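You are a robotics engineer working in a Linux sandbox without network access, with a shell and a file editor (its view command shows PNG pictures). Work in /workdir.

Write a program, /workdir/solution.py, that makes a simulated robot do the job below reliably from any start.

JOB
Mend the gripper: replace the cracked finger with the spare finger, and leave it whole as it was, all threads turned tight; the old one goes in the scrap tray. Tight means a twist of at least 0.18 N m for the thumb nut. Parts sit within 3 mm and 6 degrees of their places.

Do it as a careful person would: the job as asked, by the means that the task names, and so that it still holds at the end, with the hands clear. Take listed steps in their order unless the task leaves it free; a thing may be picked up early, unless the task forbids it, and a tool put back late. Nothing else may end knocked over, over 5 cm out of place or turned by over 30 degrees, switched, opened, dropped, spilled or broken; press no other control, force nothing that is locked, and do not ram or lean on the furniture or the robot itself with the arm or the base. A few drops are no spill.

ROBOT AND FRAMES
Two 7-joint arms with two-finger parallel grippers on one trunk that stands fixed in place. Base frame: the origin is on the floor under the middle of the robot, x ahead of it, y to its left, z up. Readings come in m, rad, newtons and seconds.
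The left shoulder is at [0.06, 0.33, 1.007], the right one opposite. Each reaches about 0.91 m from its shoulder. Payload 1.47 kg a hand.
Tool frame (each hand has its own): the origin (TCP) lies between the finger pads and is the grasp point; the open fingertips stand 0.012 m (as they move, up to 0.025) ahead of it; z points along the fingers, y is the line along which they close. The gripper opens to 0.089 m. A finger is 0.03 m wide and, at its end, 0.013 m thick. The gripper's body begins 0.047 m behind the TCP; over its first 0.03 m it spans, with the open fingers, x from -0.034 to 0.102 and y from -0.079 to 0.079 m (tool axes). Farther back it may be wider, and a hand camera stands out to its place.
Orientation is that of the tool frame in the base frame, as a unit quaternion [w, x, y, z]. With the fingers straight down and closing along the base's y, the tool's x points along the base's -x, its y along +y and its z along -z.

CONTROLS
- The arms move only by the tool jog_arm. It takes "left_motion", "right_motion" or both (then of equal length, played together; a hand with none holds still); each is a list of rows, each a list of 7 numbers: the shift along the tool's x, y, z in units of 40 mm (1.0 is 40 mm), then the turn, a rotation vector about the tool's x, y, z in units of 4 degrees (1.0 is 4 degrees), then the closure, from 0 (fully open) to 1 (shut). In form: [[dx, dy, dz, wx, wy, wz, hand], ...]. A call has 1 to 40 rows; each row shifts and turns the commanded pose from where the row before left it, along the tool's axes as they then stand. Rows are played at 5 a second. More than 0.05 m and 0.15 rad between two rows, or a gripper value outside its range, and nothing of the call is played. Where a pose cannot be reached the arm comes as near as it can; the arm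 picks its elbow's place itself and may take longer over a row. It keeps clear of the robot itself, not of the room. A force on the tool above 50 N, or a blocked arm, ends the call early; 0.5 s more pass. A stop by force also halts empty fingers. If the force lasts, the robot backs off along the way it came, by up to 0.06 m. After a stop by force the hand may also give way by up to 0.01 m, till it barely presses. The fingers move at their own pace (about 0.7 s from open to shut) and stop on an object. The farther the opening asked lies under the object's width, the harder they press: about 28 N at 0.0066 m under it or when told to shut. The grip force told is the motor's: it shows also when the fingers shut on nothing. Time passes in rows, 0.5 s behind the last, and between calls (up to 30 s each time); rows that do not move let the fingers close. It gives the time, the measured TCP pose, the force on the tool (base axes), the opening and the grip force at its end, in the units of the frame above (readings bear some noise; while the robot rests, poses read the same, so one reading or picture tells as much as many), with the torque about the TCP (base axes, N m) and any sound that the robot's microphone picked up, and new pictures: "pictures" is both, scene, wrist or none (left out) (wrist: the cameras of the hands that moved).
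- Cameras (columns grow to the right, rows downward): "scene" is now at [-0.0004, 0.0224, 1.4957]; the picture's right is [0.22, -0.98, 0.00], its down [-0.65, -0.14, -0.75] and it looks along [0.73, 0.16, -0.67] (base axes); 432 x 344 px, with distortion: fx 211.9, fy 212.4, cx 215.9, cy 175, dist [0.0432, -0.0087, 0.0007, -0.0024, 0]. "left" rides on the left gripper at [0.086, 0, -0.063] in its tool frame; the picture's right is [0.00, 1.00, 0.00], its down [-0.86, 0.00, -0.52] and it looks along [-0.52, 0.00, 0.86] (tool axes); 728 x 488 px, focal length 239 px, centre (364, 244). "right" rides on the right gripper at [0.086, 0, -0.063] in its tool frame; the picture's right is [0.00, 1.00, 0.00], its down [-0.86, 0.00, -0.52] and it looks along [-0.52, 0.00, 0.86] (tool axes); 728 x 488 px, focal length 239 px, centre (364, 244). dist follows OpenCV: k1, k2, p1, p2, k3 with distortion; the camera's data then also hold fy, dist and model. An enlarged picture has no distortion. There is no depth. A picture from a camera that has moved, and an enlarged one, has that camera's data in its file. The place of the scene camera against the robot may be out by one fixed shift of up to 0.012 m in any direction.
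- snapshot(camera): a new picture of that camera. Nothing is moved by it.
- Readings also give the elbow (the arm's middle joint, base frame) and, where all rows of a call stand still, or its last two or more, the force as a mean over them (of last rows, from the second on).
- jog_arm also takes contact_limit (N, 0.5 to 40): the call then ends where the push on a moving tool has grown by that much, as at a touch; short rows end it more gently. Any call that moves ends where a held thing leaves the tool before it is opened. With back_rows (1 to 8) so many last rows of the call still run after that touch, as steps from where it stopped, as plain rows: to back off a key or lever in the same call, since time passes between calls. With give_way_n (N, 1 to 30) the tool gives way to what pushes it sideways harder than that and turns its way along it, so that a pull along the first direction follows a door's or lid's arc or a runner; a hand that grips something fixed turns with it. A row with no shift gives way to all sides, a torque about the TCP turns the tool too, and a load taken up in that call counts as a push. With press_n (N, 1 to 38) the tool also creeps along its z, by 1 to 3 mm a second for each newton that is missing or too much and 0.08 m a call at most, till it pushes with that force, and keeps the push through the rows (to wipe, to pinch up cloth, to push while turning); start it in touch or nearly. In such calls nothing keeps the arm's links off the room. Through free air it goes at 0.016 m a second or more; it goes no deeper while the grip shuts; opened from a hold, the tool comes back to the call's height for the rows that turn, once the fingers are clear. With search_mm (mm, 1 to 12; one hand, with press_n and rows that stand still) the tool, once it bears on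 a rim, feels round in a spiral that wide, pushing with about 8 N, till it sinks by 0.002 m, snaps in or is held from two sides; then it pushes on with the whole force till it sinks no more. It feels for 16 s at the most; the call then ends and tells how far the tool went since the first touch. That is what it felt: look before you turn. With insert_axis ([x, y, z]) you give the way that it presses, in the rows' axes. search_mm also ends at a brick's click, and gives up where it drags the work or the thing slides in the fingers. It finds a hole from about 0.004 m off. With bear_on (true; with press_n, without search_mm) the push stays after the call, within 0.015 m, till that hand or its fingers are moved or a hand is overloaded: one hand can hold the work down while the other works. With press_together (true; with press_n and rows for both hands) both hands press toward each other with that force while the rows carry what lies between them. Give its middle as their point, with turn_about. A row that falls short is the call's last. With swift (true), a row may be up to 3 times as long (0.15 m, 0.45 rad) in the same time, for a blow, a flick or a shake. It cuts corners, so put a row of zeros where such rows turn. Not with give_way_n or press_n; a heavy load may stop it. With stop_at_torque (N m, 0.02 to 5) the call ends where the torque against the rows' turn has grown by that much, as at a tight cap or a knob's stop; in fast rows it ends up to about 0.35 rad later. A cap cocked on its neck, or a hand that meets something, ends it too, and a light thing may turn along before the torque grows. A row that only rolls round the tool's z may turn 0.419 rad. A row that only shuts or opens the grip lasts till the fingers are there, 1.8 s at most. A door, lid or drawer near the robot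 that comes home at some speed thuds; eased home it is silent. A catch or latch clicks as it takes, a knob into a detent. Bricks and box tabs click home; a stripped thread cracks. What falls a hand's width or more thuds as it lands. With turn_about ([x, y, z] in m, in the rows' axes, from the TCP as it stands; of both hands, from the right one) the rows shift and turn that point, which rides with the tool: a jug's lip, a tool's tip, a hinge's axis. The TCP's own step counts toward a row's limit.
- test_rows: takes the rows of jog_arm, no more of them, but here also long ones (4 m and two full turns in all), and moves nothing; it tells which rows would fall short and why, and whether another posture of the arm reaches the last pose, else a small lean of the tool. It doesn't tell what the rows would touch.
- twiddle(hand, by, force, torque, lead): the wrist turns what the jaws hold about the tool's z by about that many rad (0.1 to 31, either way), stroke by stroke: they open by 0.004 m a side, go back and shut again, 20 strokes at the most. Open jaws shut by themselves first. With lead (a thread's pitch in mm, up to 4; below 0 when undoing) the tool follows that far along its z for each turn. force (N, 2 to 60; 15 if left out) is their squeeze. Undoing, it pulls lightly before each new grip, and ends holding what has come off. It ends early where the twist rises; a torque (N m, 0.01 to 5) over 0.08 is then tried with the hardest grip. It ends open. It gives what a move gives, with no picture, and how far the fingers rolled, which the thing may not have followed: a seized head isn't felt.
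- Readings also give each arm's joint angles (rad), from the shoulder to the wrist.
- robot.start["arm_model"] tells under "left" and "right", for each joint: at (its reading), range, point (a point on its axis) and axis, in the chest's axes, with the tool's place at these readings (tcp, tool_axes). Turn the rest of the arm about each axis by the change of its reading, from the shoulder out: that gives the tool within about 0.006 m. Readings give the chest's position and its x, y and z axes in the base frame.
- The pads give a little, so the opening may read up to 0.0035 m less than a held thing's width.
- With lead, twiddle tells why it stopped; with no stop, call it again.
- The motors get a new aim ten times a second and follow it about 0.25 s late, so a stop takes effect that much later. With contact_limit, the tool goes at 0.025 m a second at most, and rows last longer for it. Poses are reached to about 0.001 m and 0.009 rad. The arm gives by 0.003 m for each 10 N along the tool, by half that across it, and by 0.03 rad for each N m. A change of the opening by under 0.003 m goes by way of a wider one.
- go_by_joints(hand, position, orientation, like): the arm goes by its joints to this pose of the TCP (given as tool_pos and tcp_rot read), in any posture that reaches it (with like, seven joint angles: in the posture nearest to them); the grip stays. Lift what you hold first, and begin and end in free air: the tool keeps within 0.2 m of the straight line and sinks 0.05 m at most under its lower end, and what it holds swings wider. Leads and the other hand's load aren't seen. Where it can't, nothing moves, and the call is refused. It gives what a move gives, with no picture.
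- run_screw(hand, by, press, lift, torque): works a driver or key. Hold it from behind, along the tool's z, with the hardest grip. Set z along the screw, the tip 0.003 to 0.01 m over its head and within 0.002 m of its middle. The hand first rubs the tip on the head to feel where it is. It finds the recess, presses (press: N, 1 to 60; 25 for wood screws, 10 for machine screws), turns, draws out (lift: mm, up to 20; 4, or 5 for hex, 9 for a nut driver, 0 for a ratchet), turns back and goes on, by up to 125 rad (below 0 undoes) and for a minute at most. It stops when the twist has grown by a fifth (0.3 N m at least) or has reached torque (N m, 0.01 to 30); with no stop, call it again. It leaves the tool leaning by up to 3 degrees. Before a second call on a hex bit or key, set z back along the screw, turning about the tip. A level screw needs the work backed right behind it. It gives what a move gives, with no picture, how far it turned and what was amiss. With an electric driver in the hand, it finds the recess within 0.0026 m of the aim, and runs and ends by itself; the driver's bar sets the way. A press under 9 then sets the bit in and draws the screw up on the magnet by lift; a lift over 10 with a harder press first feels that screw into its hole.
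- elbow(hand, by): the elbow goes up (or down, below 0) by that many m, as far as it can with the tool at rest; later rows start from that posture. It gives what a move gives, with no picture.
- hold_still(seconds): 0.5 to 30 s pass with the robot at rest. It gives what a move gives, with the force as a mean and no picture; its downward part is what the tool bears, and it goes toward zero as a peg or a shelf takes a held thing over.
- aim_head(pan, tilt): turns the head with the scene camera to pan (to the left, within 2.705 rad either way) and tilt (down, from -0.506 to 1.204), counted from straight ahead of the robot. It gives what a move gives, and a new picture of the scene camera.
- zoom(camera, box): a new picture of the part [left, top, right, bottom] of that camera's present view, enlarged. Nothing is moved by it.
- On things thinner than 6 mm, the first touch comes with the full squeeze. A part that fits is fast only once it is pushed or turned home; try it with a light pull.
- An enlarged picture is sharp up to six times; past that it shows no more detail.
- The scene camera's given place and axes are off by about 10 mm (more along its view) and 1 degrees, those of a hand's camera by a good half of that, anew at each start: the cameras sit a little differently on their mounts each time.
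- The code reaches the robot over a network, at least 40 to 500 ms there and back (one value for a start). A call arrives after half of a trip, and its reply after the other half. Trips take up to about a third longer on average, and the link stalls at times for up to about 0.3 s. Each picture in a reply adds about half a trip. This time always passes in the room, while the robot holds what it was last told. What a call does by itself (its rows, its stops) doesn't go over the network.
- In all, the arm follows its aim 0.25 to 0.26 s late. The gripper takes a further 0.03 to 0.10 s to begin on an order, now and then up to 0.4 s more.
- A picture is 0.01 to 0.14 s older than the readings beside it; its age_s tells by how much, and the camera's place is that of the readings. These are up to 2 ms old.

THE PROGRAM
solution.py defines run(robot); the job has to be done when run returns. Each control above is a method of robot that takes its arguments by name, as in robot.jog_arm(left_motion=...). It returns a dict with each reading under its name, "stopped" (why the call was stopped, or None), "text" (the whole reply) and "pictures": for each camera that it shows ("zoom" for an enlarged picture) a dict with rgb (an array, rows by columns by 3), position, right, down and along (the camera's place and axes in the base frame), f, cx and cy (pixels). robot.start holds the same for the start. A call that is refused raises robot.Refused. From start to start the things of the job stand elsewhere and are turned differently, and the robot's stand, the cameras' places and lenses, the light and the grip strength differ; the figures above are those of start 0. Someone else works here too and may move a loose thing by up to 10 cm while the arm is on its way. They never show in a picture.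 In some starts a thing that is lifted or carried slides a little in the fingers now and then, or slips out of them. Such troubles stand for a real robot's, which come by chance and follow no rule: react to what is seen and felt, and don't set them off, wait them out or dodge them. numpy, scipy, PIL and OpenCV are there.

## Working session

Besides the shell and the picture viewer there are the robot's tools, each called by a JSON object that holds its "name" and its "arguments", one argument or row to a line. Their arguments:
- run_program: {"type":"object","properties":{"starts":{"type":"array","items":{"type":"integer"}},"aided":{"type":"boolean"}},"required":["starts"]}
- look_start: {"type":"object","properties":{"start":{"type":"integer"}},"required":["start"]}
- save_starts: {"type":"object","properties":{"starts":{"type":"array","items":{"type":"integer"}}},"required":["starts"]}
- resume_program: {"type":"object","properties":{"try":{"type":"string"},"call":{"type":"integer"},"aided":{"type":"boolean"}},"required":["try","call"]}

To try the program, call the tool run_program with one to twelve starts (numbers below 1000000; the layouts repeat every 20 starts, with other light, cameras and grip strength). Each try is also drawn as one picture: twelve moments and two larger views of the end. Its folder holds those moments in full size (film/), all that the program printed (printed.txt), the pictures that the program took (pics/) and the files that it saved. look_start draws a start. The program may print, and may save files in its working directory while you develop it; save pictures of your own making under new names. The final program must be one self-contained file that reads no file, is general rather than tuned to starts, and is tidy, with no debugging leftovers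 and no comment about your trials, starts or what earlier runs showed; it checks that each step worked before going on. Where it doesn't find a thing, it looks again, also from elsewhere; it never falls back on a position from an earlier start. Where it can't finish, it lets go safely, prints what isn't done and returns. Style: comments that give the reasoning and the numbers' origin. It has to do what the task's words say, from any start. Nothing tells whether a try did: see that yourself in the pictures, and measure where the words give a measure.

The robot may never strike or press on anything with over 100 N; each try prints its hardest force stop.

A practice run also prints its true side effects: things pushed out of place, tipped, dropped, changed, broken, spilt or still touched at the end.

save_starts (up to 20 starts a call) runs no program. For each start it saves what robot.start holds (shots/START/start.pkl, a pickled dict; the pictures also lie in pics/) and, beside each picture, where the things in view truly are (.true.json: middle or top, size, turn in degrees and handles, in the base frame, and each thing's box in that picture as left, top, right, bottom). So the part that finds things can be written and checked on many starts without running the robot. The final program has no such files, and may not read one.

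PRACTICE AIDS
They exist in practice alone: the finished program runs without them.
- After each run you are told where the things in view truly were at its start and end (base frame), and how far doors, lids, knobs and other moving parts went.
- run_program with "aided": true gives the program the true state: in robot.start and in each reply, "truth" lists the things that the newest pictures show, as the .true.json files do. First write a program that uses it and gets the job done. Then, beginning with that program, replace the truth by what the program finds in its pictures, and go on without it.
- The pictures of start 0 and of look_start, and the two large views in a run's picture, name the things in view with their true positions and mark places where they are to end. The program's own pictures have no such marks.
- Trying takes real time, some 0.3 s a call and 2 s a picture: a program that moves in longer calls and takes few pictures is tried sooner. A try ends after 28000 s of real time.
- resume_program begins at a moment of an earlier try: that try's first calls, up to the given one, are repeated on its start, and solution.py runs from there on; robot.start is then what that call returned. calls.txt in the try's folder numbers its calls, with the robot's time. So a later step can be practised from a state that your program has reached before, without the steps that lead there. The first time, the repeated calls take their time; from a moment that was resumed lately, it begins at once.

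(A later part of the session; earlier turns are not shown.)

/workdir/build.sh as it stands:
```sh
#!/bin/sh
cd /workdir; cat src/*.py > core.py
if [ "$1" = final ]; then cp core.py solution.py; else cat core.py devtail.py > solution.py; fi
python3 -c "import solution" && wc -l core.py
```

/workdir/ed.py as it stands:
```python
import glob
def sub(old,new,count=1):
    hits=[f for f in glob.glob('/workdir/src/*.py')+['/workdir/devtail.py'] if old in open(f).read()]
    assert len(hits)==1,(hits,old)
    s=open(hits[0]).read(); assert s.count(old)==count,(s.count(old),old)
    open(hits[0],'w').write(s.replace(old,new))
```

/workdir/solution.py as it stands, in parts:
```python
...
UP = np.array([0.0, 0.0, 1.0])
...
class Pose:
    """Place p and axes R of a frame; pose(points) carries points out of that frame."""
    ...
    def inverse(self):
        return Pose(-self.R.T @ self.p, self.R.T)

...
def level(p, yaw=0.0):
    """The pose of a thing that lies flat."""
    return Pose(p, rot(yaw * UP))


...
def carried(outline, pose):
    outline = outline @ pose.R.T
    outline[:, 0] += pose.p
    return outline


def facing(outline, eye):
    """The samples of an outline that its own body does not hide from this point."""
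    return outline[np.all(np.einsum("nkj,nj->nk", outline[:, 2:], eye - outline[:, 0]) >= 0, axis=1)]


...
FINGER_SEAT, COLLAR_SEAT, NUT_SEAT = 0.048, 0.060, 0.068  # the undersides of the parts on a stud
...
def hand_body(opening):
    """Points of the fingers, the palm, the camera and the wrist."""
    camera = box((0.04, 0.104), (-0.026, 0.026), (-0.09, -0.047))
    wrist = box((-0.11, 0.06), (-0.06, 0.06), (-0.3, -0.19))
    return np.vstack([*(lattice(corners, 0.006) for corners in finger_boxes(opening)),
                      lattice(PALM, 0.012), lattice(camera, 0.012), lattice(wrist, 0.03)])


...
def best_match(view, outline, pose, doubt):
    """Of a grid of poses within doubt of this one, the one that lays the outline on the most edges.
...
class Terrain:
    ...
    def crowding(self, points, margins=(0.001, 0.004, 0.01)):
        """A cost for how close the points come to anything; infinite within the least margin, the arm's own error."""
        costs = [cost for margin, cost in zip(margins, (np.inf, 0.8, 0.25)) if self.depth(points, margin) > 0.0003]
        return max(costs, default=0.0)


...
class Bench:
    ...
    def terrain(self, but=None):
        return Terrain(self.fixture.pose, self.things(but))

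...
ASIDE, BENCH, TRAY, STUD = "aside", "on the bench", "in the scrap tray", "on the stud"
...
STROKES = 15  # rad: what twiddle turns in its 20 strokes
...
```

```bash
cd /workdir && for d in runs/035_* runs/036_*; do grep -m1 "= measure" $d/log.txt | awk '{for(i=1;i<=NF;i++) if($i=="gripper"){printf "%s %s | ", $(i+2), $(i+4)}}'; done; echo; for n in 315 470 1037 1256 1274; do sed -n ${n}p core.py; done; grep -h "twi" runs/036_start133/log.txt | sed 's/ q \[[^]]*\]//' | cut -c1-330
```

```text
0.98 1.00 | 1.00 0.97 | 0.96 1.00 | 0.97 0.99 | 1.00 0.99 | 0.99 0.99 | 0.97 1.00 | 0.99 0.99 | 0.99 1.00 | 0.98 0.92 | 0.97 0.99 | 0.98 0.97 | 0.97 0.99 | 1.00 1.00 | 0.97 0.97 | 0.98 0.94 | 0.93 0.99 | 0.97 0.99 | 0.99 0.93 | 1.00 0.99 | 0.98 1.00 | 0.94 1.00 | 0.94 1.00 | 0.98 1.00 | 
                        carried(bar_top[(bar_top[:, 0, 0] < -0.018) & (bar_top[:, 0, 2] > 0.01)][::2], Pose((0, y, FINGER_SEAT)))]
    return best if gap == 0.001 else best_match(view, outline, best, np.minimum(doubt, gap / lever) * (doubt * lever >= 0.001))
            yield head @ level(np.zeros(3), turn) @ head.inverse() @ lying, frame, (0.007, 0.007, 0.0009, 0.008, 0.008, swivel)
                cost = 3 * np.linalg.norm((point - part.pose(part.middle))[:2]) + 4 * max(0.0, -0.05 - x) + (y * self.side < 0)
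            return cost + terrain.crowding(tool(hand[hand[:, 2] < 0.015] if goal == STUD else hand)) if cost < np.inf else cost
[ 19   89.1]   twi r by=-15 le=-1 to=0.5 [-1.8  0.8 94.4] y139.0 t179.3 F [0 0 0] w 38.9  fingers rolled: -14.992 strokes: 6
[ 26  162.5]   twi r by=-15 le=-1 to=0.5 [-0.1  0.5 98. ] y139.3 t179.7 F [ 0 -1  0] w 38.3  fingers rolled: -14.992 strokes: 6
[ 33  210.6]   twi r by=-6.62 le=-1 to=0.5 [ 0.5  0.9 99.4] y18.7 t179.5 F [0 0 0] w 38.4  fingers rolled: -6.632 strokes: 4
[145  428.2]   twi r by=15 le=1 to=0.28 [-0.4 -1.  95.2] y-139.6 t179.2 F [1 0 0] w 38.9  fingers rolled: 14.992 strokes: 6
[152  489.8]   twi r by=15 le=1 to=0.28 [-0.2 -0.9 95. ] y-139.9 t179.5 F [-1  0 -1] w 38.7  fingers rolled: 14.992 strokes: 6
[159  536.2]   twi r by=13.8 le=1 to=0.28 [-0.5  0.1 94. ] y-44.8 t179.4 F [0 0 0] w 38.5 the twist at the wrist rose to the torque asked for fingers rolled: 7.784 strokes: 5
[166  556.1]   twi r by=6.04 le=1 to=0.28 [ 0.2 -0.6 94.3] y-15.4 t179.8 F [0 0 0] w 39.3 the twist at the wrist rose to the torque asked for fingers rolled: 0.035 strokes: 2
```

```bash
cd /workdir && python3 - <<'E'
from ed import sub
sub('''STROKES = 15  # rad: what twiddle turns in its 20 strokes
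''','''BOUT = 15     # rad: after so much turning, under half the thread, the nut is measured and the hand centred anew
''')
sub('min(STROKES, 2 * np.pi * left','min(BOUT, 2 * np.pi * left')
sub('min(STROKES, 2 * np.pi * (max','min(BOUT, 2 * np.pi * (max')
sub('''            nut_top, bar_top = (facing(part.outline, 100 * UP) for part in (nut, bar))
            outline += [carried(nut_top[nut_top[:, 0, 2] > 0.017], Pose((0, y, NUT_SEAT))),
                        carried(bar_top[(bar_top[:, 0, 0] < -0.018) & (bar_top[:, 0, 2] > 0.01)][::2], Pose((0, y, FINGER_SEAT)))]
''','''            nut_top, bar_top = (facing(part.outline, 100 * UP) for part in (nut, bar))
            bar_top = bar_top[(bar_top[:, 0, 0] < -0.018) & (bar_top[:, 0, 2] > 0.01)]  # what the nut leaves free
            outline += [carried(nut_top[nut_top[:, 0, 2] > 0.017], Pose((0, y, NUT_SEAT))),
                        carried(bar_top[::2], Pose((0, y, FINGER_SEAT)))]
''')
sub('''    return best if gap == 0.001 else best_match(view, outline, best, np.minimum(doubt, gap / lever) * (doubt * lever >= 0.001))
''','''    if gap == 0.001:
        return best
    return best_match(view, outline, best, np.minimum(doubt, gap / lever) * (doubt * lever >= 0.001))
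''')
sub('''            yield head @ level(np.zeros(3), turn) @ head.inverse() @ lying, frame, (0.007, 0.007, 0.0009, 0.008, 0.008, swivel)
''','''            turned = head @ level(np.zeros(3), turn) @ head.inverse() @ lying
            yield turned, frame, (0.007, 0.007, 0.0009, 0.008, 0.008, swivel)
''')
sub('''                cost = 3 * np.linalg.norm((point - part.pose(part.middle))[:2]) + 4 * max(0.0, -0.05 - x) + (y * self.side < 0)
''','''                way = np.linalg.norm((point - part.pose(part.middle))[:2])
                cost = 3 * way + 4 * max(0.0, -0.05 - x) + (y * self.side < 0)
''')
sub('''            # Near by, on the stud's side of the fixture, and handy for the arm that takes the part on.
''','''            # Near by, back from the bench's edge, on the stud's side, and handy for the arm that takes the part on.
''')
sub('''            return cost + terrain.crowding(tool(hand[hand[:, 2] < 0.015] if goal == STUD else hand)) if cost < np.inf else cost
''','''            return cost + terrain.crowding(tool(hand)) if cost < np.inf else cost
''')
sub('''        hand = hand_body(round(part.grips[0][1] + 0.014, 3))
        to_tool = hold.inverse()
''','''        hand = hand_body(round(part.grips[0][1] + 0.014, 3))  # as it opens to let go
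        if goal == STUD:  # there the fingertips are meant to come close
            hand = hand[hand[:, 2] < 0.015]
        to_tool = hold.inverse()
''')
sub('''  # 0.5 round this is all the arms can reach''','''  # 0.5 round this spans the arms' reach''')
E
./build.sh final; sed -n '/^# ---* the job/,$p' solution.py | sed -n 1,14p; awk 'length>122' solution.py | wc -l; grep -n -i "start \|trial\|tries\|run [0-9]\|debug\|earlier" solution.py | cut -c1-160
```

```text
1610 core.py
# ---------------------------------------------------------------- the job

# Where a part may be taken. ASIDE is met anywhere below the fixture, BENCH only upright and in the open.
ASIDE, BENCH, TRAY, STUD = "aside", "on the bench", "in the scrap tray", "on the stud"
DETOUR = 3.0  # the cost of setting a part down on the way, to grip it anew or with the other hand
TIGHT = 0.28  # N m: half as much again as the 0.18 asked for
LOOSEN = 0.5  # N m: well over what a tight thumb nut holds
BOUT = 15     # rad: after so much turning, under half the thread, the nut is measured and the hand centred anew


def held_as(part, tool):
    """The part's pose in the tool frame, once the pads have squared it up."""
    hold = tool.inverse() @ part.pose
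    closing = hold.R[1]  # in the part's axes; a ring's spin cannot be seen, so it is counted from the hand
6
691:        start = self.pose
934:        That allows for the arm's lag and for a load that slides. Away from its start the hand also
1341:        start = arm.pose
```

```bash
cd /workdir && ./build.sh
```

```text
1610 core.py
```

{"name": "run_program", "arguments": {
  "starts": [2040,2041,2042,2043,2044,2046,2047,2053,2055,2056,2057,2059]
}}

```text
start 2040: the program ran to its end; ended at 607 s after 168 calls; force stops 0; side effects: none; picture: runs/037_start2040/film.png
truly, at the start (base frame, m): orange finger middle [0.621, 0.136, 0.794], turned -90.0 degrees; clamp collar middle [0.657, 0.136, 0.804], turned -90.0 degrees; spare finger middle [0.54, -0.102, 0.746], turned -169.0 degrees; clamp collar middle [0.657, 0.064, 0.804], turned -90.0 degrees; thumb nut middle [0.657, 0.136, 0.817], turned -90.0 degrees; thumb nut middle [0.657, 0.064, 0.817], turned -90.0 degrees; cracked finger middle [0.621, 0.064, 0.794], turned -90.0 degrees; scrap tray top [0.66, 0.34, 0.744], turned 90.0 degrees; scrap tray middle [0.66, 0.34, 0.754], turned -90.0 degrees
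truly, at the end (base frame, m): orange finger middle [0.621, 0.136, 0.794], turned -90.0 degrees; spare finger middle [0.621, 0.064, 0.794], turned -90.0 degrees; clamp collar middle [0.658, 0.064, 0.804], turned -75.0 degrees; thumb nut middle [0.657, 0.136, 0.817], turned -90.0 degrees; thumb nut middle [0.657, 0.064, 0.817], turned 146.0 degrees; cracked finger middle [0.662, 0.338, 0.75], turned -91.0 degrees; scrap tray top [0.66, 0.338, 0.744], turned 89.0 degrees; scrap tray middle [0.66, 0.338, 0.754], turned -91.0 degrees
The gripper is mended.

start 2041: the program ran to its end; ended at 571 s after 170 calls; force stops 0; side effects: none; picture: runs/037_start2041/film.png
truly, at the start (base frame, m): orange finger middle [0.621, 0.136, 0.794], turned -90.0 degrees; clamp collar middle [0.657, 0.136, 0.804], turned -90.0 degrees; spare finger middle [0.68, -0.135, 0.746], turned 57.0 degrees; clamp collar middle [0.657, 0.064, 0.804], turned -90.0 degrees; thumb nut middle [0.657, 0.136, 0.817], turned -90.0 degrees; thumb nut middle [0.657, 0.064, 0.817], turned -90.0 degrees; cracked finger middle [0.621, 0.064, 0.794], turned -90.0 degrees; scrap tray top [0.66, 0.34, 0.744], turned 90.0 degrees
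truly, at the end (base frame, m): orange finger middle [0.621, 0.136, 0.794], turned -90.0 degrees; spare finger middle [0.621, 0.064, 0.794], turned -90.0 degrees; clamp collar middle [0.657, 0.063, 0.804], turned -135.0 degrees; thumb nut middle [0.657, 0.136, 0.817], turned -90.0 degrees; thumb nut middle [0.657, 0.064, 0.817], turned -151.0 degrees; cracked finger middle [0.66, 0.338, 0.75], turned -87.0 degrees; scrap tray top [0.66, 0.34, 0.744], turned 90.0 degrees; scrap tray middle [0.66, 0.34, 0.754], turned -90.0 degrees
The gripper is mended.

start 2042: the program ran to its end; ended at 678 s after 249 calls; force stops 0; side effects: none; picture: runs/037_start2042/film.png
truly, at the start (base frame, m): orange finger middle [0.621, 0.036, 0.794], turned -90.0 degrees; clamp collar middle [0.657, 0.036, 0.804], turned -90.0 degrees; spare finger middle [0.603, -0.207, 0.746], turned 105.0 degrees; clamp collar middle [0.657, -0.036, 0.804], turned -90.0 degrees; thumb nut middle [0.657, 0.036, 0.817], turned -90.0 degrees; thumb nut middle [0.657, -0.036, 0.817], turned -90.0 degrees; cracked finger middle [0.621, -0.036, 0.794], turned -90.0 degrees; scrap tray top [0.66, 0.24, 0.744], turned 90.0 degrees
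truly, at the end (base frame, m): orange finger middle [0.621, 0.036, 0.794], turned -90.0 degrees; spare finger middle [0.62, -0.036, 0.794], turned -90.0 degrees; clamp collar middle [0.657, -0.035, 0.804], turned -23.0 degrees; thumb nut middle [0.657, 0.036, 0.817], turned -90.0 degrees; thumb nut middle [0.657, -0.036, 0.817], turned -160.0 degrees; cracked finger middle [0.664, 0.243, 0.75], turned -90.0 degrees; scrap tray top [0.66, 0.245, 0.744], turned 91.0 degrees; scrap tray middle [0.66, 0.245, 0.754], turned -89.0 degrees
Searching, as the thumb nut slipped out.
The gripper is mended.

start 2043: the program ran to its end; ended at 596 s after 187 calls; force stops 0; side effects: none; picture: runs/037_start2043/film.png
truly, at the start (base frame, m): orange finger middle [0.67, 0.036, 0.794], turned -90.0 degrees; clamp collar middle [0.707, 0.036, 0.804], turned -90.0 degrees; spare finger middle [0.672, -0.227, 0.746], turned -73.0 degrees; clamp collar middle [0.707, -0.036, 0.804], turned -90.0 degrees; thumb nut middle [0.707, 0.036, 0.817], turned -90.0 degrees; thumb nut middle [0.707, -0.036, 0.817], turned -90.0 degrees; cracked finger middle [0.671, -0.036, 0.794], turned -90.0 degrees; scrap tray top [0.649, 0.121, 0.744], turned -19.0 degrees; scrap tray middle [0.649, 0.121, 0.754], turned 161.0 degrees
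truly, at the end (base frame, m): orange finger middle [0.67, 0.036, 0.794], turned -90.0 degrees; clamp collar middle [0.707, 0.036, 0.804], turned -90.0 degrees; spare finger middle [0.671, -0.036, 0.794], turned -90.0 degrees; clamp collar middle [0.706, -0.035, 0.804], turned -68.0 degrees; thumb nut middle [0.707, 0.036, 0.817], turned -90.0 degrees; thumb nut middle [0.707, -0.036, 0.817], turned -174.0 degrees; cracked finger middle [0.653, 0.122, 0.75], turned 159.0 degrees; scrap tray top [0.649, 0.121, 0.744], turned -19.0 degrees
The gripper is mended.

start 2044: the program ran to its end; ended at 618 s after 208 calls; force stops 0; side effects: none; picture: runs/037_start2044/film.png
truly, at the start (base frame, m): orange finger middle [0.67, 0.036, 0.794], turned -90.0 degrees; clamp collar middle [0.707, 0.036, 0.804], turned -90.0 degrees; spare finger middle [0.651, -0.196, 0.746], turned 121.0 degrees; clamp collar middle [0.707, -0.036, 0.804], turned -90.0 degrees; thumb nut middle [0.707, 0.036, 0.817], turned -90.0 degrees; thumb nut middle [0.707, -0.036, 0.817], turned -90.0 degrees; cracked finger middle [0.671, -0.036, 0.794], turned -90.0 degrees; scrap tray top [0.71, 0.24, 0.744], turned 90.0 degrees; scrap tray middle [0.71, 0.24, 0.754], turned -90.0 degrees
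truly, at the end (base frame, m): orange finger middle [0.67, 0.036, 0.794], turned -90.0 degrees; spare finger middle [0.671, -0.036, 0.794], turned -90.0 degrees; clamp collar middle [0.708, -0.036, 0.804], turned -91.0 degrees; thumb nut middle [0.707, -0.036, 0.817], turned -167.0 degrees; cracked finger middle [0.713, 0.237, 0.75], turned -90.0 degrees; scrap tray top [0.71, 0.24, 0.744], turned 90.0 degrees
The gripper is mended.

start 2046: the program ran to its end; ended at 626 s after 180 calls; force stops 0; side effects: none; picture: runs/037_start2046/film.png
truly, at the start (base frame, m): orange finger middle [0.449, 0.429, 0.794], turned -45.0 degrees; clamp collar middle [0.474, 0.455, 0.804], turned -45.0 degrees; spare finger middle [0.574, 0.222, 0.746], turned 162.0 degrees; clamp collar middle [0.525, 0.404, 0.804], turned -45.0 degrees; thumb nut middle [0.474, 0.455, 0.817], turned -45.0 degrees; thumb nut middle [0.525, 0.404, 0.817], turned -45.0 degrees; cracked finger middle [0.5, 0.378, 0.794], turned -45.0 degrees; scrap tray top [0.429, 0.36, 0.744], turned 26.0 degrees; scrap tray middle [0.429, 0.36, 0.754], turned -154.0 degrees; leaflet middle [0.67, 0.68, 0.873], turned -56.0 degrees
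truly, at the end (base frame, m): orange finger middle [0.449, 0.429, 0.794], turned -45.0 degrees; spare finger middle [0.5, 0.378, 0.794], turned -46.0 degrees; clamp collar middle [0.525, 0.404, 0.804], turned -77.0 degrees; thumb nut middle [0.474, 0.455, 0.817], turned -45.0 degrees; thumb nut middle [0.525, 0.404, 0.817], turned -131.0 degrees; cracked finger middle [0.42, 0.357, 0.75], turned -142.0 degrees; scrap tray top [0.429, 0.36, 0.744], turned 26.0 degrees; scrap tray middle [0.429, 0.36, 0.754], turned -154.0 degrees
The gripper is mended.

start 2047: the program ran to its end; ended at 570 s after 173 calls; force stops 0; side effects: none; picture: runs/037_start2047/film.png
truly, at the start (base frame, m): orange finger middle [0.62, 0.036, 0.794], turned -90.0 degrees; clamp collar middle [0.657, 0.036, 0.804], turned -90.0 degrees; spare finger middle [0.616, -0.16, 0.746], turned -157.0 degrees; clamp collar middle [0.657, -0.036, 0.804], turned -90.0 degrees; thumb nut middle [0.657, 0.036, 0.817], turned -90.0 degrees; thumb nut middle [0.657, -0.036, 0.817], turned -90.0 degrees; cracked finger middle [0.621, -0.036, 0.794], turned -90.0 degrees; scrap tray top [0.572, 0.096, 0.744], turned 169.0 degrees; scrap tray middle [0.572, 0.096, 0.754], turned -11.0 degrees
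truly, at the end (base frame, m): orange finger middle [0.62, 0.036, 0.794], turned -90.0 degrees; clamp collar middle [0.657, 0.036, 0.804], turned -90.0 degrees; spare finger middle [0.621, -0.035, 0.794], turned -90.0 degrees; clamp collar middle [0.657, -0.035, 0.804], turned -93.0 degrees; thumb nut middle [0.657, 0.036, 0.817], turned -90.0 degrees; thumb nut middle [0.657, -0.036, 0.817], turned -130.0 degrees; cracked finger middle [0.571, 0.1, 0.75], turned -26.0 degrees; scrap tray top [0.572, 0.096, 0.744], turned 169.0 degrees
The gripper is mended.

start 2053: the program ran to its end; ended at 582 s after 194 calls; force stops 0; side effects: none; picture: runs/037_start2053/film.png
truly, at the start (base frame, m): orange finger middle [0.621, -0.064, 0.794], turned -90.0 degrees; clamp collar middle [0.657, -0.064, 0.804], turned -90.0 degrees; spare finger middle [0.552, -0.017, 0.746], turned 14.0 degrees; clamp collar middle [0.657, -0.136, 0.804], turned -90.0 degrees; thumb nut middle [0.657, -0.064, 0.817], turned -90.0 degrees; thumb nut middle [0.657, -0.136, 0.817], turned -90.0 degrees; cracked finger middle [0.621, -0.136, 0.794], turned -90.0 degrees; scrap tray top [0.66, 0.14, 0.744], turned 90.0 degrees; scrap tray middle [0.66, 0.14, 0.754], turned -90.0 degrees
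truly, at the end (base frame, m): orange finger middle [0.621, -0.064, 0.794], turned -90.0 degrees; spare finger middle [0.621, -0.136, 0.794], turned -90.0 degrees; clamp collar middle [0.657, -0.135, 0.804], turned -41.0 degrees; thumb nut middle [0.657, -0.064, 0.817], turned -90.0 degrees; thumb nut middle [0.657, -0.136, 0.817], turned -95.0 degrees; cracked finger middle [0.663, 0.142, 0.75], turned -90.0 degrees; scrap tray top [0.66, 0.14, 0.744], turned 90.0 degrees
The gripper is mended.

start 2055: the program ran to its end; ended at 601 s after 211 calls; force stops 0; side effects: none; picture: runs/037_start2055/film.png
truly, at the start (base frame, m): orange finger middle [0.62, 0.136, 0.794], turned -90.0 degrees; clamp collar middle [0.657, 0.136, 0.804], turned -90.0 degrees; spare finger middle [0.621, -0.16, 0.746], turned 76.0 degrees; clamp collar middle [0.657, 0.064, 0.804], turned -90.0 degrees; thumb nut middle [0.657, 0.136, 0.817], turned -90.0 degrees; thumb nut middle [0.657, 0.064, 0.817], turned -90.0 degrees; cracked finger middle [0.62, 0.064, 0.794], turned -90.0 degrees; scrap tray top [0.538, 0.062, 0.744], turned 1.0 degrees; scrap tray middle [0.538, 0.062, 0.754], turned -179.0 degrees
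truly, at the end (base frame, m): orange finger middle [0.62, 0.136, 0.794], turned -90.0 degrees; clamp collar middle [0.657, 0.136, 0.804], turned -90.0 degrees; spare finger middle [0.621, 0.064, 0.794], turned -90.0 degrees; clamp collar middle [0.658, 0.064, 0.804], turned -111.0 degrees; thumb nut middle [0.657, 0.136, 0.817], turned -90.0 degrees; thumb nut middle [0.657, 0.064, 0.817], turned 130.0 degrees; cracked finger middle [0.539, 0.062, 0.75], turned -178.0 degrees; scrap tray top [0.538, 0.062, 0.744], turned 1.0 degrees
The gripper is mended.

start 2056: the program ran to its end; ended at 628 s after 193 calls; force stops 0; side effects: none; picture: runs/037_start2056/film.png
truly, at the start (base frame, m): orange finger middle [0.464, -0.413, 0.794], turned -135.0 degrees; clamp collar middle [0.49, -0.439, 0.804], turned -135.0 degrees; spare finger middle [0.425, -0.362, 0.746], turned 147.0 degrees; clamp collar middle [0.439, -0.49, 0.804], turned -135.0 degrees; thumb nut middle [0.49, -0.439, 0.817], turned -135.0 degrees; thumb nut middle [0.439, -0.49, 0.817], turned -135.0 degrees; cracked finger middle [0.413, -0.464, 0.794], turned -135.0 degrees; scrap tray top [0.636, -0.297, 0.744], turned 45.0 degrees; leaflet middle [0.689, -0.651, 0.873], turned -128.0 degrees; scrap tray middle [0.636, -0.297, 0.754], turned -135.0 degrees
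truly, at the end (base frame, m): orange finger middle [0.464, -0.413, 0.794], turned -135.0 degrees; clamp collar middle [0.49, -0.439, 0.804], turned -135.0 degrees; spare finger middle [0.413, -0.464, 0.794], turned -135.0 degrees; clamp collar middle [0.438, -0.49, 0.804], turned -112.0 degrees; thumb nut middle [0.49, -0.439, 0.817], turned -135.0 degrees; thumb nut middle [0.439, -0.49, 0.817], turned -180.0 degrees; cracked finger middle [0.634, -0.295, 0.75], turned -135.0 degrees; scrap tray top [0.636, -0.297, 0.744], turned 45.0 degrees; scrap tray middle [0.636, -0.297, 0.754], turned -135.0 degrees
The gripper is mended.

start 2057: the program ran to its end; ended at 648 s after 188 calls; force stops 0; side effects: none; picture: runs/037_start2057/film.png
truly, at the start (base frame, m): orange finger middle [0.62, 0.036, 0.794], turned -90.0 degrees; clamp collar middle [0.657, 0.036, 0.804], turned -90.0 degrees; spare finger middle [0.56, -0.244, 0.746], turned -147.0 degrees; clamp collar middle [0.657, -0.036, 0.804], turned -90.0 degrees; thumb nut middle [0.657, 0.036, 0.817], turned -90.0 degrees; thumb nut middle [0.657, -0.036, 0.817], turned -90.0 degrees; cracked finger middle [0.621, -0.036, 0.794], turned -90.0 degrees; scrap tray top [0.66, 0.24, 0.744], turned 90.0 degrees; scrap tray middle [0.66, 0.24, 0.754], turned -90.0 degrees
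truly, at the end (base frame, m): orange finger middle [0.62, 0.036, 0.794], turned -90.0 degrees; spare finger middle [0.621, -0.036, 0.794], turned -90.0 degrees; clamp collar middle [0.657, -0.035, 0.804], turned -87.0 degrees; thumb nut middle [0.657, 0.036, 0.817], turned -90.0 degrees; thumb nut middle [0.657, -0.036, 0.817], turned -62.0 degrees; cracked finger middle [0.659, 0.239, 0.75], turned -90.0 degrees; scrap tray top [0.66, 0.24, 0.744], turned 90.0 degrees; scrap tray middle [0.66, 0.24, 0.754], turned -90.0 degrees
The gripper is mended.

start 2059: the program ran to its end; ended at 623 s after 217 calls; force stops 0; side effects: none; picture: runs/037_start2059/film.png
truly, at the start (base frame, m): orange finger middle [0.62, 0.036, 0.794], turned -90.0 degrees; clamp collar middle [0.657, 0.036, 0.804], turned -90.0 degrees; spare finger middle [0.698, -0.152, 0.746], turned -111.0 degrees; clamp collar middle [0.657, -0.036, 0.804], turned -90.0 degrees; thumb nut middle [0.657, 0.036, 0.817], turned -90.0 degrees; thumb nut middle [0.657, -0.036, 0.817], turned -90.0 degrees; cracked finger middle [0.621, -0.036, 0.794], turned -90.0 degrees; scrap tray top [0.66, 0.24, 0.744], turned 90.0 degrees
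truly, at the end (base frame, m): orange finger middle [0.62, 0.036, 0.794], turned -90.0 degrees; spare finger middle [0.62, -0.036, 0.794], turned -90.0 degrees; clamp collar middle [0.657, -0.035, 0.804], turned -93.0 degrees; thumb nut middle [0.657, 0.036, 0.817], turned -90.0 degrees; thumb nut middle [0.657, -0.036, 0.817], turned -131.0 degrees; cracked finger middle [0.663, 0.235, 0.75], turned -90.0 degrees; scrap tray top [0.66, 0.233, 0.744], turned 90.0 degrees; scrap tray middle [0.66, 0.233, 0.754], turned -90.0 degrees
The gripper is mended.
```

```bash
cd /workdir && ls && python3 summ.py runs/037_* | head -120
```

```text
ba.pkl
ba.py
build.sh
core.py
core_b.py
core_old.py
devtail.py
droplib.py
ed.py
exp_drop.py
exp_lean.py
exp_noise.py
exp_nut.py
exp_post.py
exp_seat.py
exp_spots.py
fing.py
fitlib.py
geom.py
lib0.py
mont.py
p.sh
pics
rel.py
runs
shots
solution.py
src
src_ok036
src_old
start0
summ.py
sweep.py
t1.py
t10.pkl
t10.py
t11.pkl
t11.py
t12.pkl
t12.py
t13.py
t14.py
t15.py
t16.py
t17.py
t18.py
t19.py
t2.py
t20.py
t21.py
t22.py
t23.py
t24.py
t25.py
t26.py
t27.py
t28.py
t29.py
t3.py
t30.py
t4.py
t5.py
t6.py
t7.py
t8.py
t9.py
tcal.py
v
vis0.py
037_start2040 168 tw-14 tw-14 tw-6. T@41(z100) T@44(z100) P:colL SLID@66[-1.   0.  -2.4]1 P:craL P:spaL T@95(z75) P:colL P:thuL tw14. tw14. tw8.0! tw0.2! | gri0.91 spa0.77 thu0.71 col0.85 cra0.82 tray0.43
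037_start2041 170 tw-14 tw-14 tw-6. T@41(z98) T@44(z99) none@51:spa P:colL P:craL P:spaR OFF@103 [-0.3 -3. -5.2] 0.0 P:colL P:thuL tw14. tw14. tw8.0! tw0.0! | gri0.89 spa0.80 thu0.77 col0.90 cra0.76 tray0.44
037_start2042 249 tw-14 tw-14 tw-8.  RECOVER@46 none@55:thu tilt@68:thu106 P:colR tilt@86:thu53 P:craL DRAG@111 T@115(z53) tilt@126:thu54 tilt@127:thu53 P:thuL/12 tilt@132:thu53 tilt@136:thu55 P:spaR P:spaR T@171(z100) P:colR OFF@198 [ 1.  0.8 -4.4] 0.0 P:thuR SLID@210[-0.2 -0.1  2.9]0 T@211(z102) tw14. tw14. tw7.8! tw0.0! | gri0.59 spa0.66 thu0.53 col0.86 cra0.89 tray0.43
037_start2043 187 OFF@17 [ 0.2 -4.7 -3. ] 0.008 tw-14 tw-14 tw-8. P:colR P:craL P:spaR P:colR P:thuR none@124:thu P:thuR none@135:thu inspFail@135 none@136:thu inspFail@136 P:thuR tw14. tw14. tw7.8! tw0.0! | gri0.87 spa0.74 thu0.61 col0.74 cra0.88 tray0.47
037_start2044 208 tw-14 tw-14 tw-9.off P:colR none@58:thu none@60:spa P:craL OFF@69 [4.4 0.2 2.1] 0.004 P:spaR none@95:thu P:spaR T@111(z101) OFF@127 [ 1.1 -1.9 -4.7] 0.002 P:colR T@141(z100) T@147(z99) P:thuR T@170(z101) tw14. tw14. tw7.8! tw0.0! | gri0.91 spa0.82 thu0.71 col0.87 cra0.84 tray0.51
037_start2046 180 tw-14 tw-14 tw-8. T@41(z99) P:colL none@63:spa P:craL P:spaL P:spaL T@97(z99) T@103(z80) WIGGLE@106 P:colL T@125(z88) P:thuL tw14. tw14. tw8.0! tw0.0! | gri0.89 spa0.81 thu0.85 col0.89 cra0.75 tray0.52
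037_start2047 173 tw-14 tw-14 tw-9.off P:colR P:craR P:spaR T@85(z102) T@91(z84) WIGGLE@94  P:colR T@114(z100) P:thuR tw14. tw14. tw7.8! tw0.3! | gri0.89 spa0.75 thu0.74 col0.87 cra0.85 tray0.45
037_start2053 194 tw-14 tw-14 tw-8. P:colR P:craL P:spaR OFF@81 [-1.1 -3.2 -3.4] 0.007 P:spaR none@96:spa inspFail@96 T@102(z30) P:spaR T@119(z84) WIGGLE@122  P:colR P:thuR T@158(z102) tw14. OFF@171 [-2.9 -0.7 -3.6] 0.005 OFF@173 [1.8 1.4 5.3] 0.011 tw14. tw7.7! tw0.2! | gri0.91 spa0.62 thu0.89 col0.87 cra0.74 tray0.50
037_start2055 211 tw-14 tw-14 tw-6. T@41(z100) T@44(z99) T@47(z99) none@53:tray T@56(z36) SLID@59[-0.8  0.  10.3]0 none@61:tray P:colL none@76:tray P:craL P:spaR none@114:col none@116:cra P:spaL OFF@124 [-1.7 -4.4 3.2] 0.009 P:colL P:thuL T@171(z102) tw14. tw14. tw8.1! tw0.0! | gri0.89 spa0.71 thu0.76 col0.86 cra0.76 tray0.42
037_start2056 193 tw-14 tw-14 tw-7. T@41(z99) T@48(z26) P:colR P:craR P:spaR T@97(z28) P:spaR T@112(z101) P:colR T@136(z87) SLID@139[-1.2  0.   0.9]3 P:thuR tw14. tw14. tw7.7! tw0.0! | gri0.90 spa0.62 thu0.77 col0.75 cra0.87 tray0.44
037_start2057 188 none@12:spa tw-14 tw-14 tw-8. P:colR P:craL P:spaR T@101(z84) WIGGLE@104  P:colR T@124(z88) P:thuR T@142(z103) T@148(z103) tw14. tw14. OFF@170 [ 1.8 -2.1 4. ] 0.005 tw7.8! tw0.0! | gri0.91 spa0.60 thu0.87 col0.96 cra0.84 tray0.40
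037_start2059 217 tw-14 tw-14 tw-5. T@43(z100) T@46(z100) T@49(z100) T@52(z100) T@61(z99) P:colR P:craL P:spaR T@117(z100) T@123(z101) T@129(z100) T@135(z100) P:colR P:thuR P:thuR SLID@178[ 0.5 -0.   2.8]0 T@179(z103) tw14. tw14. tw7.8! tw0.0! | gri0.91 spa0.72 thu0.70 col0.86 cra0.79 tray0.44
```

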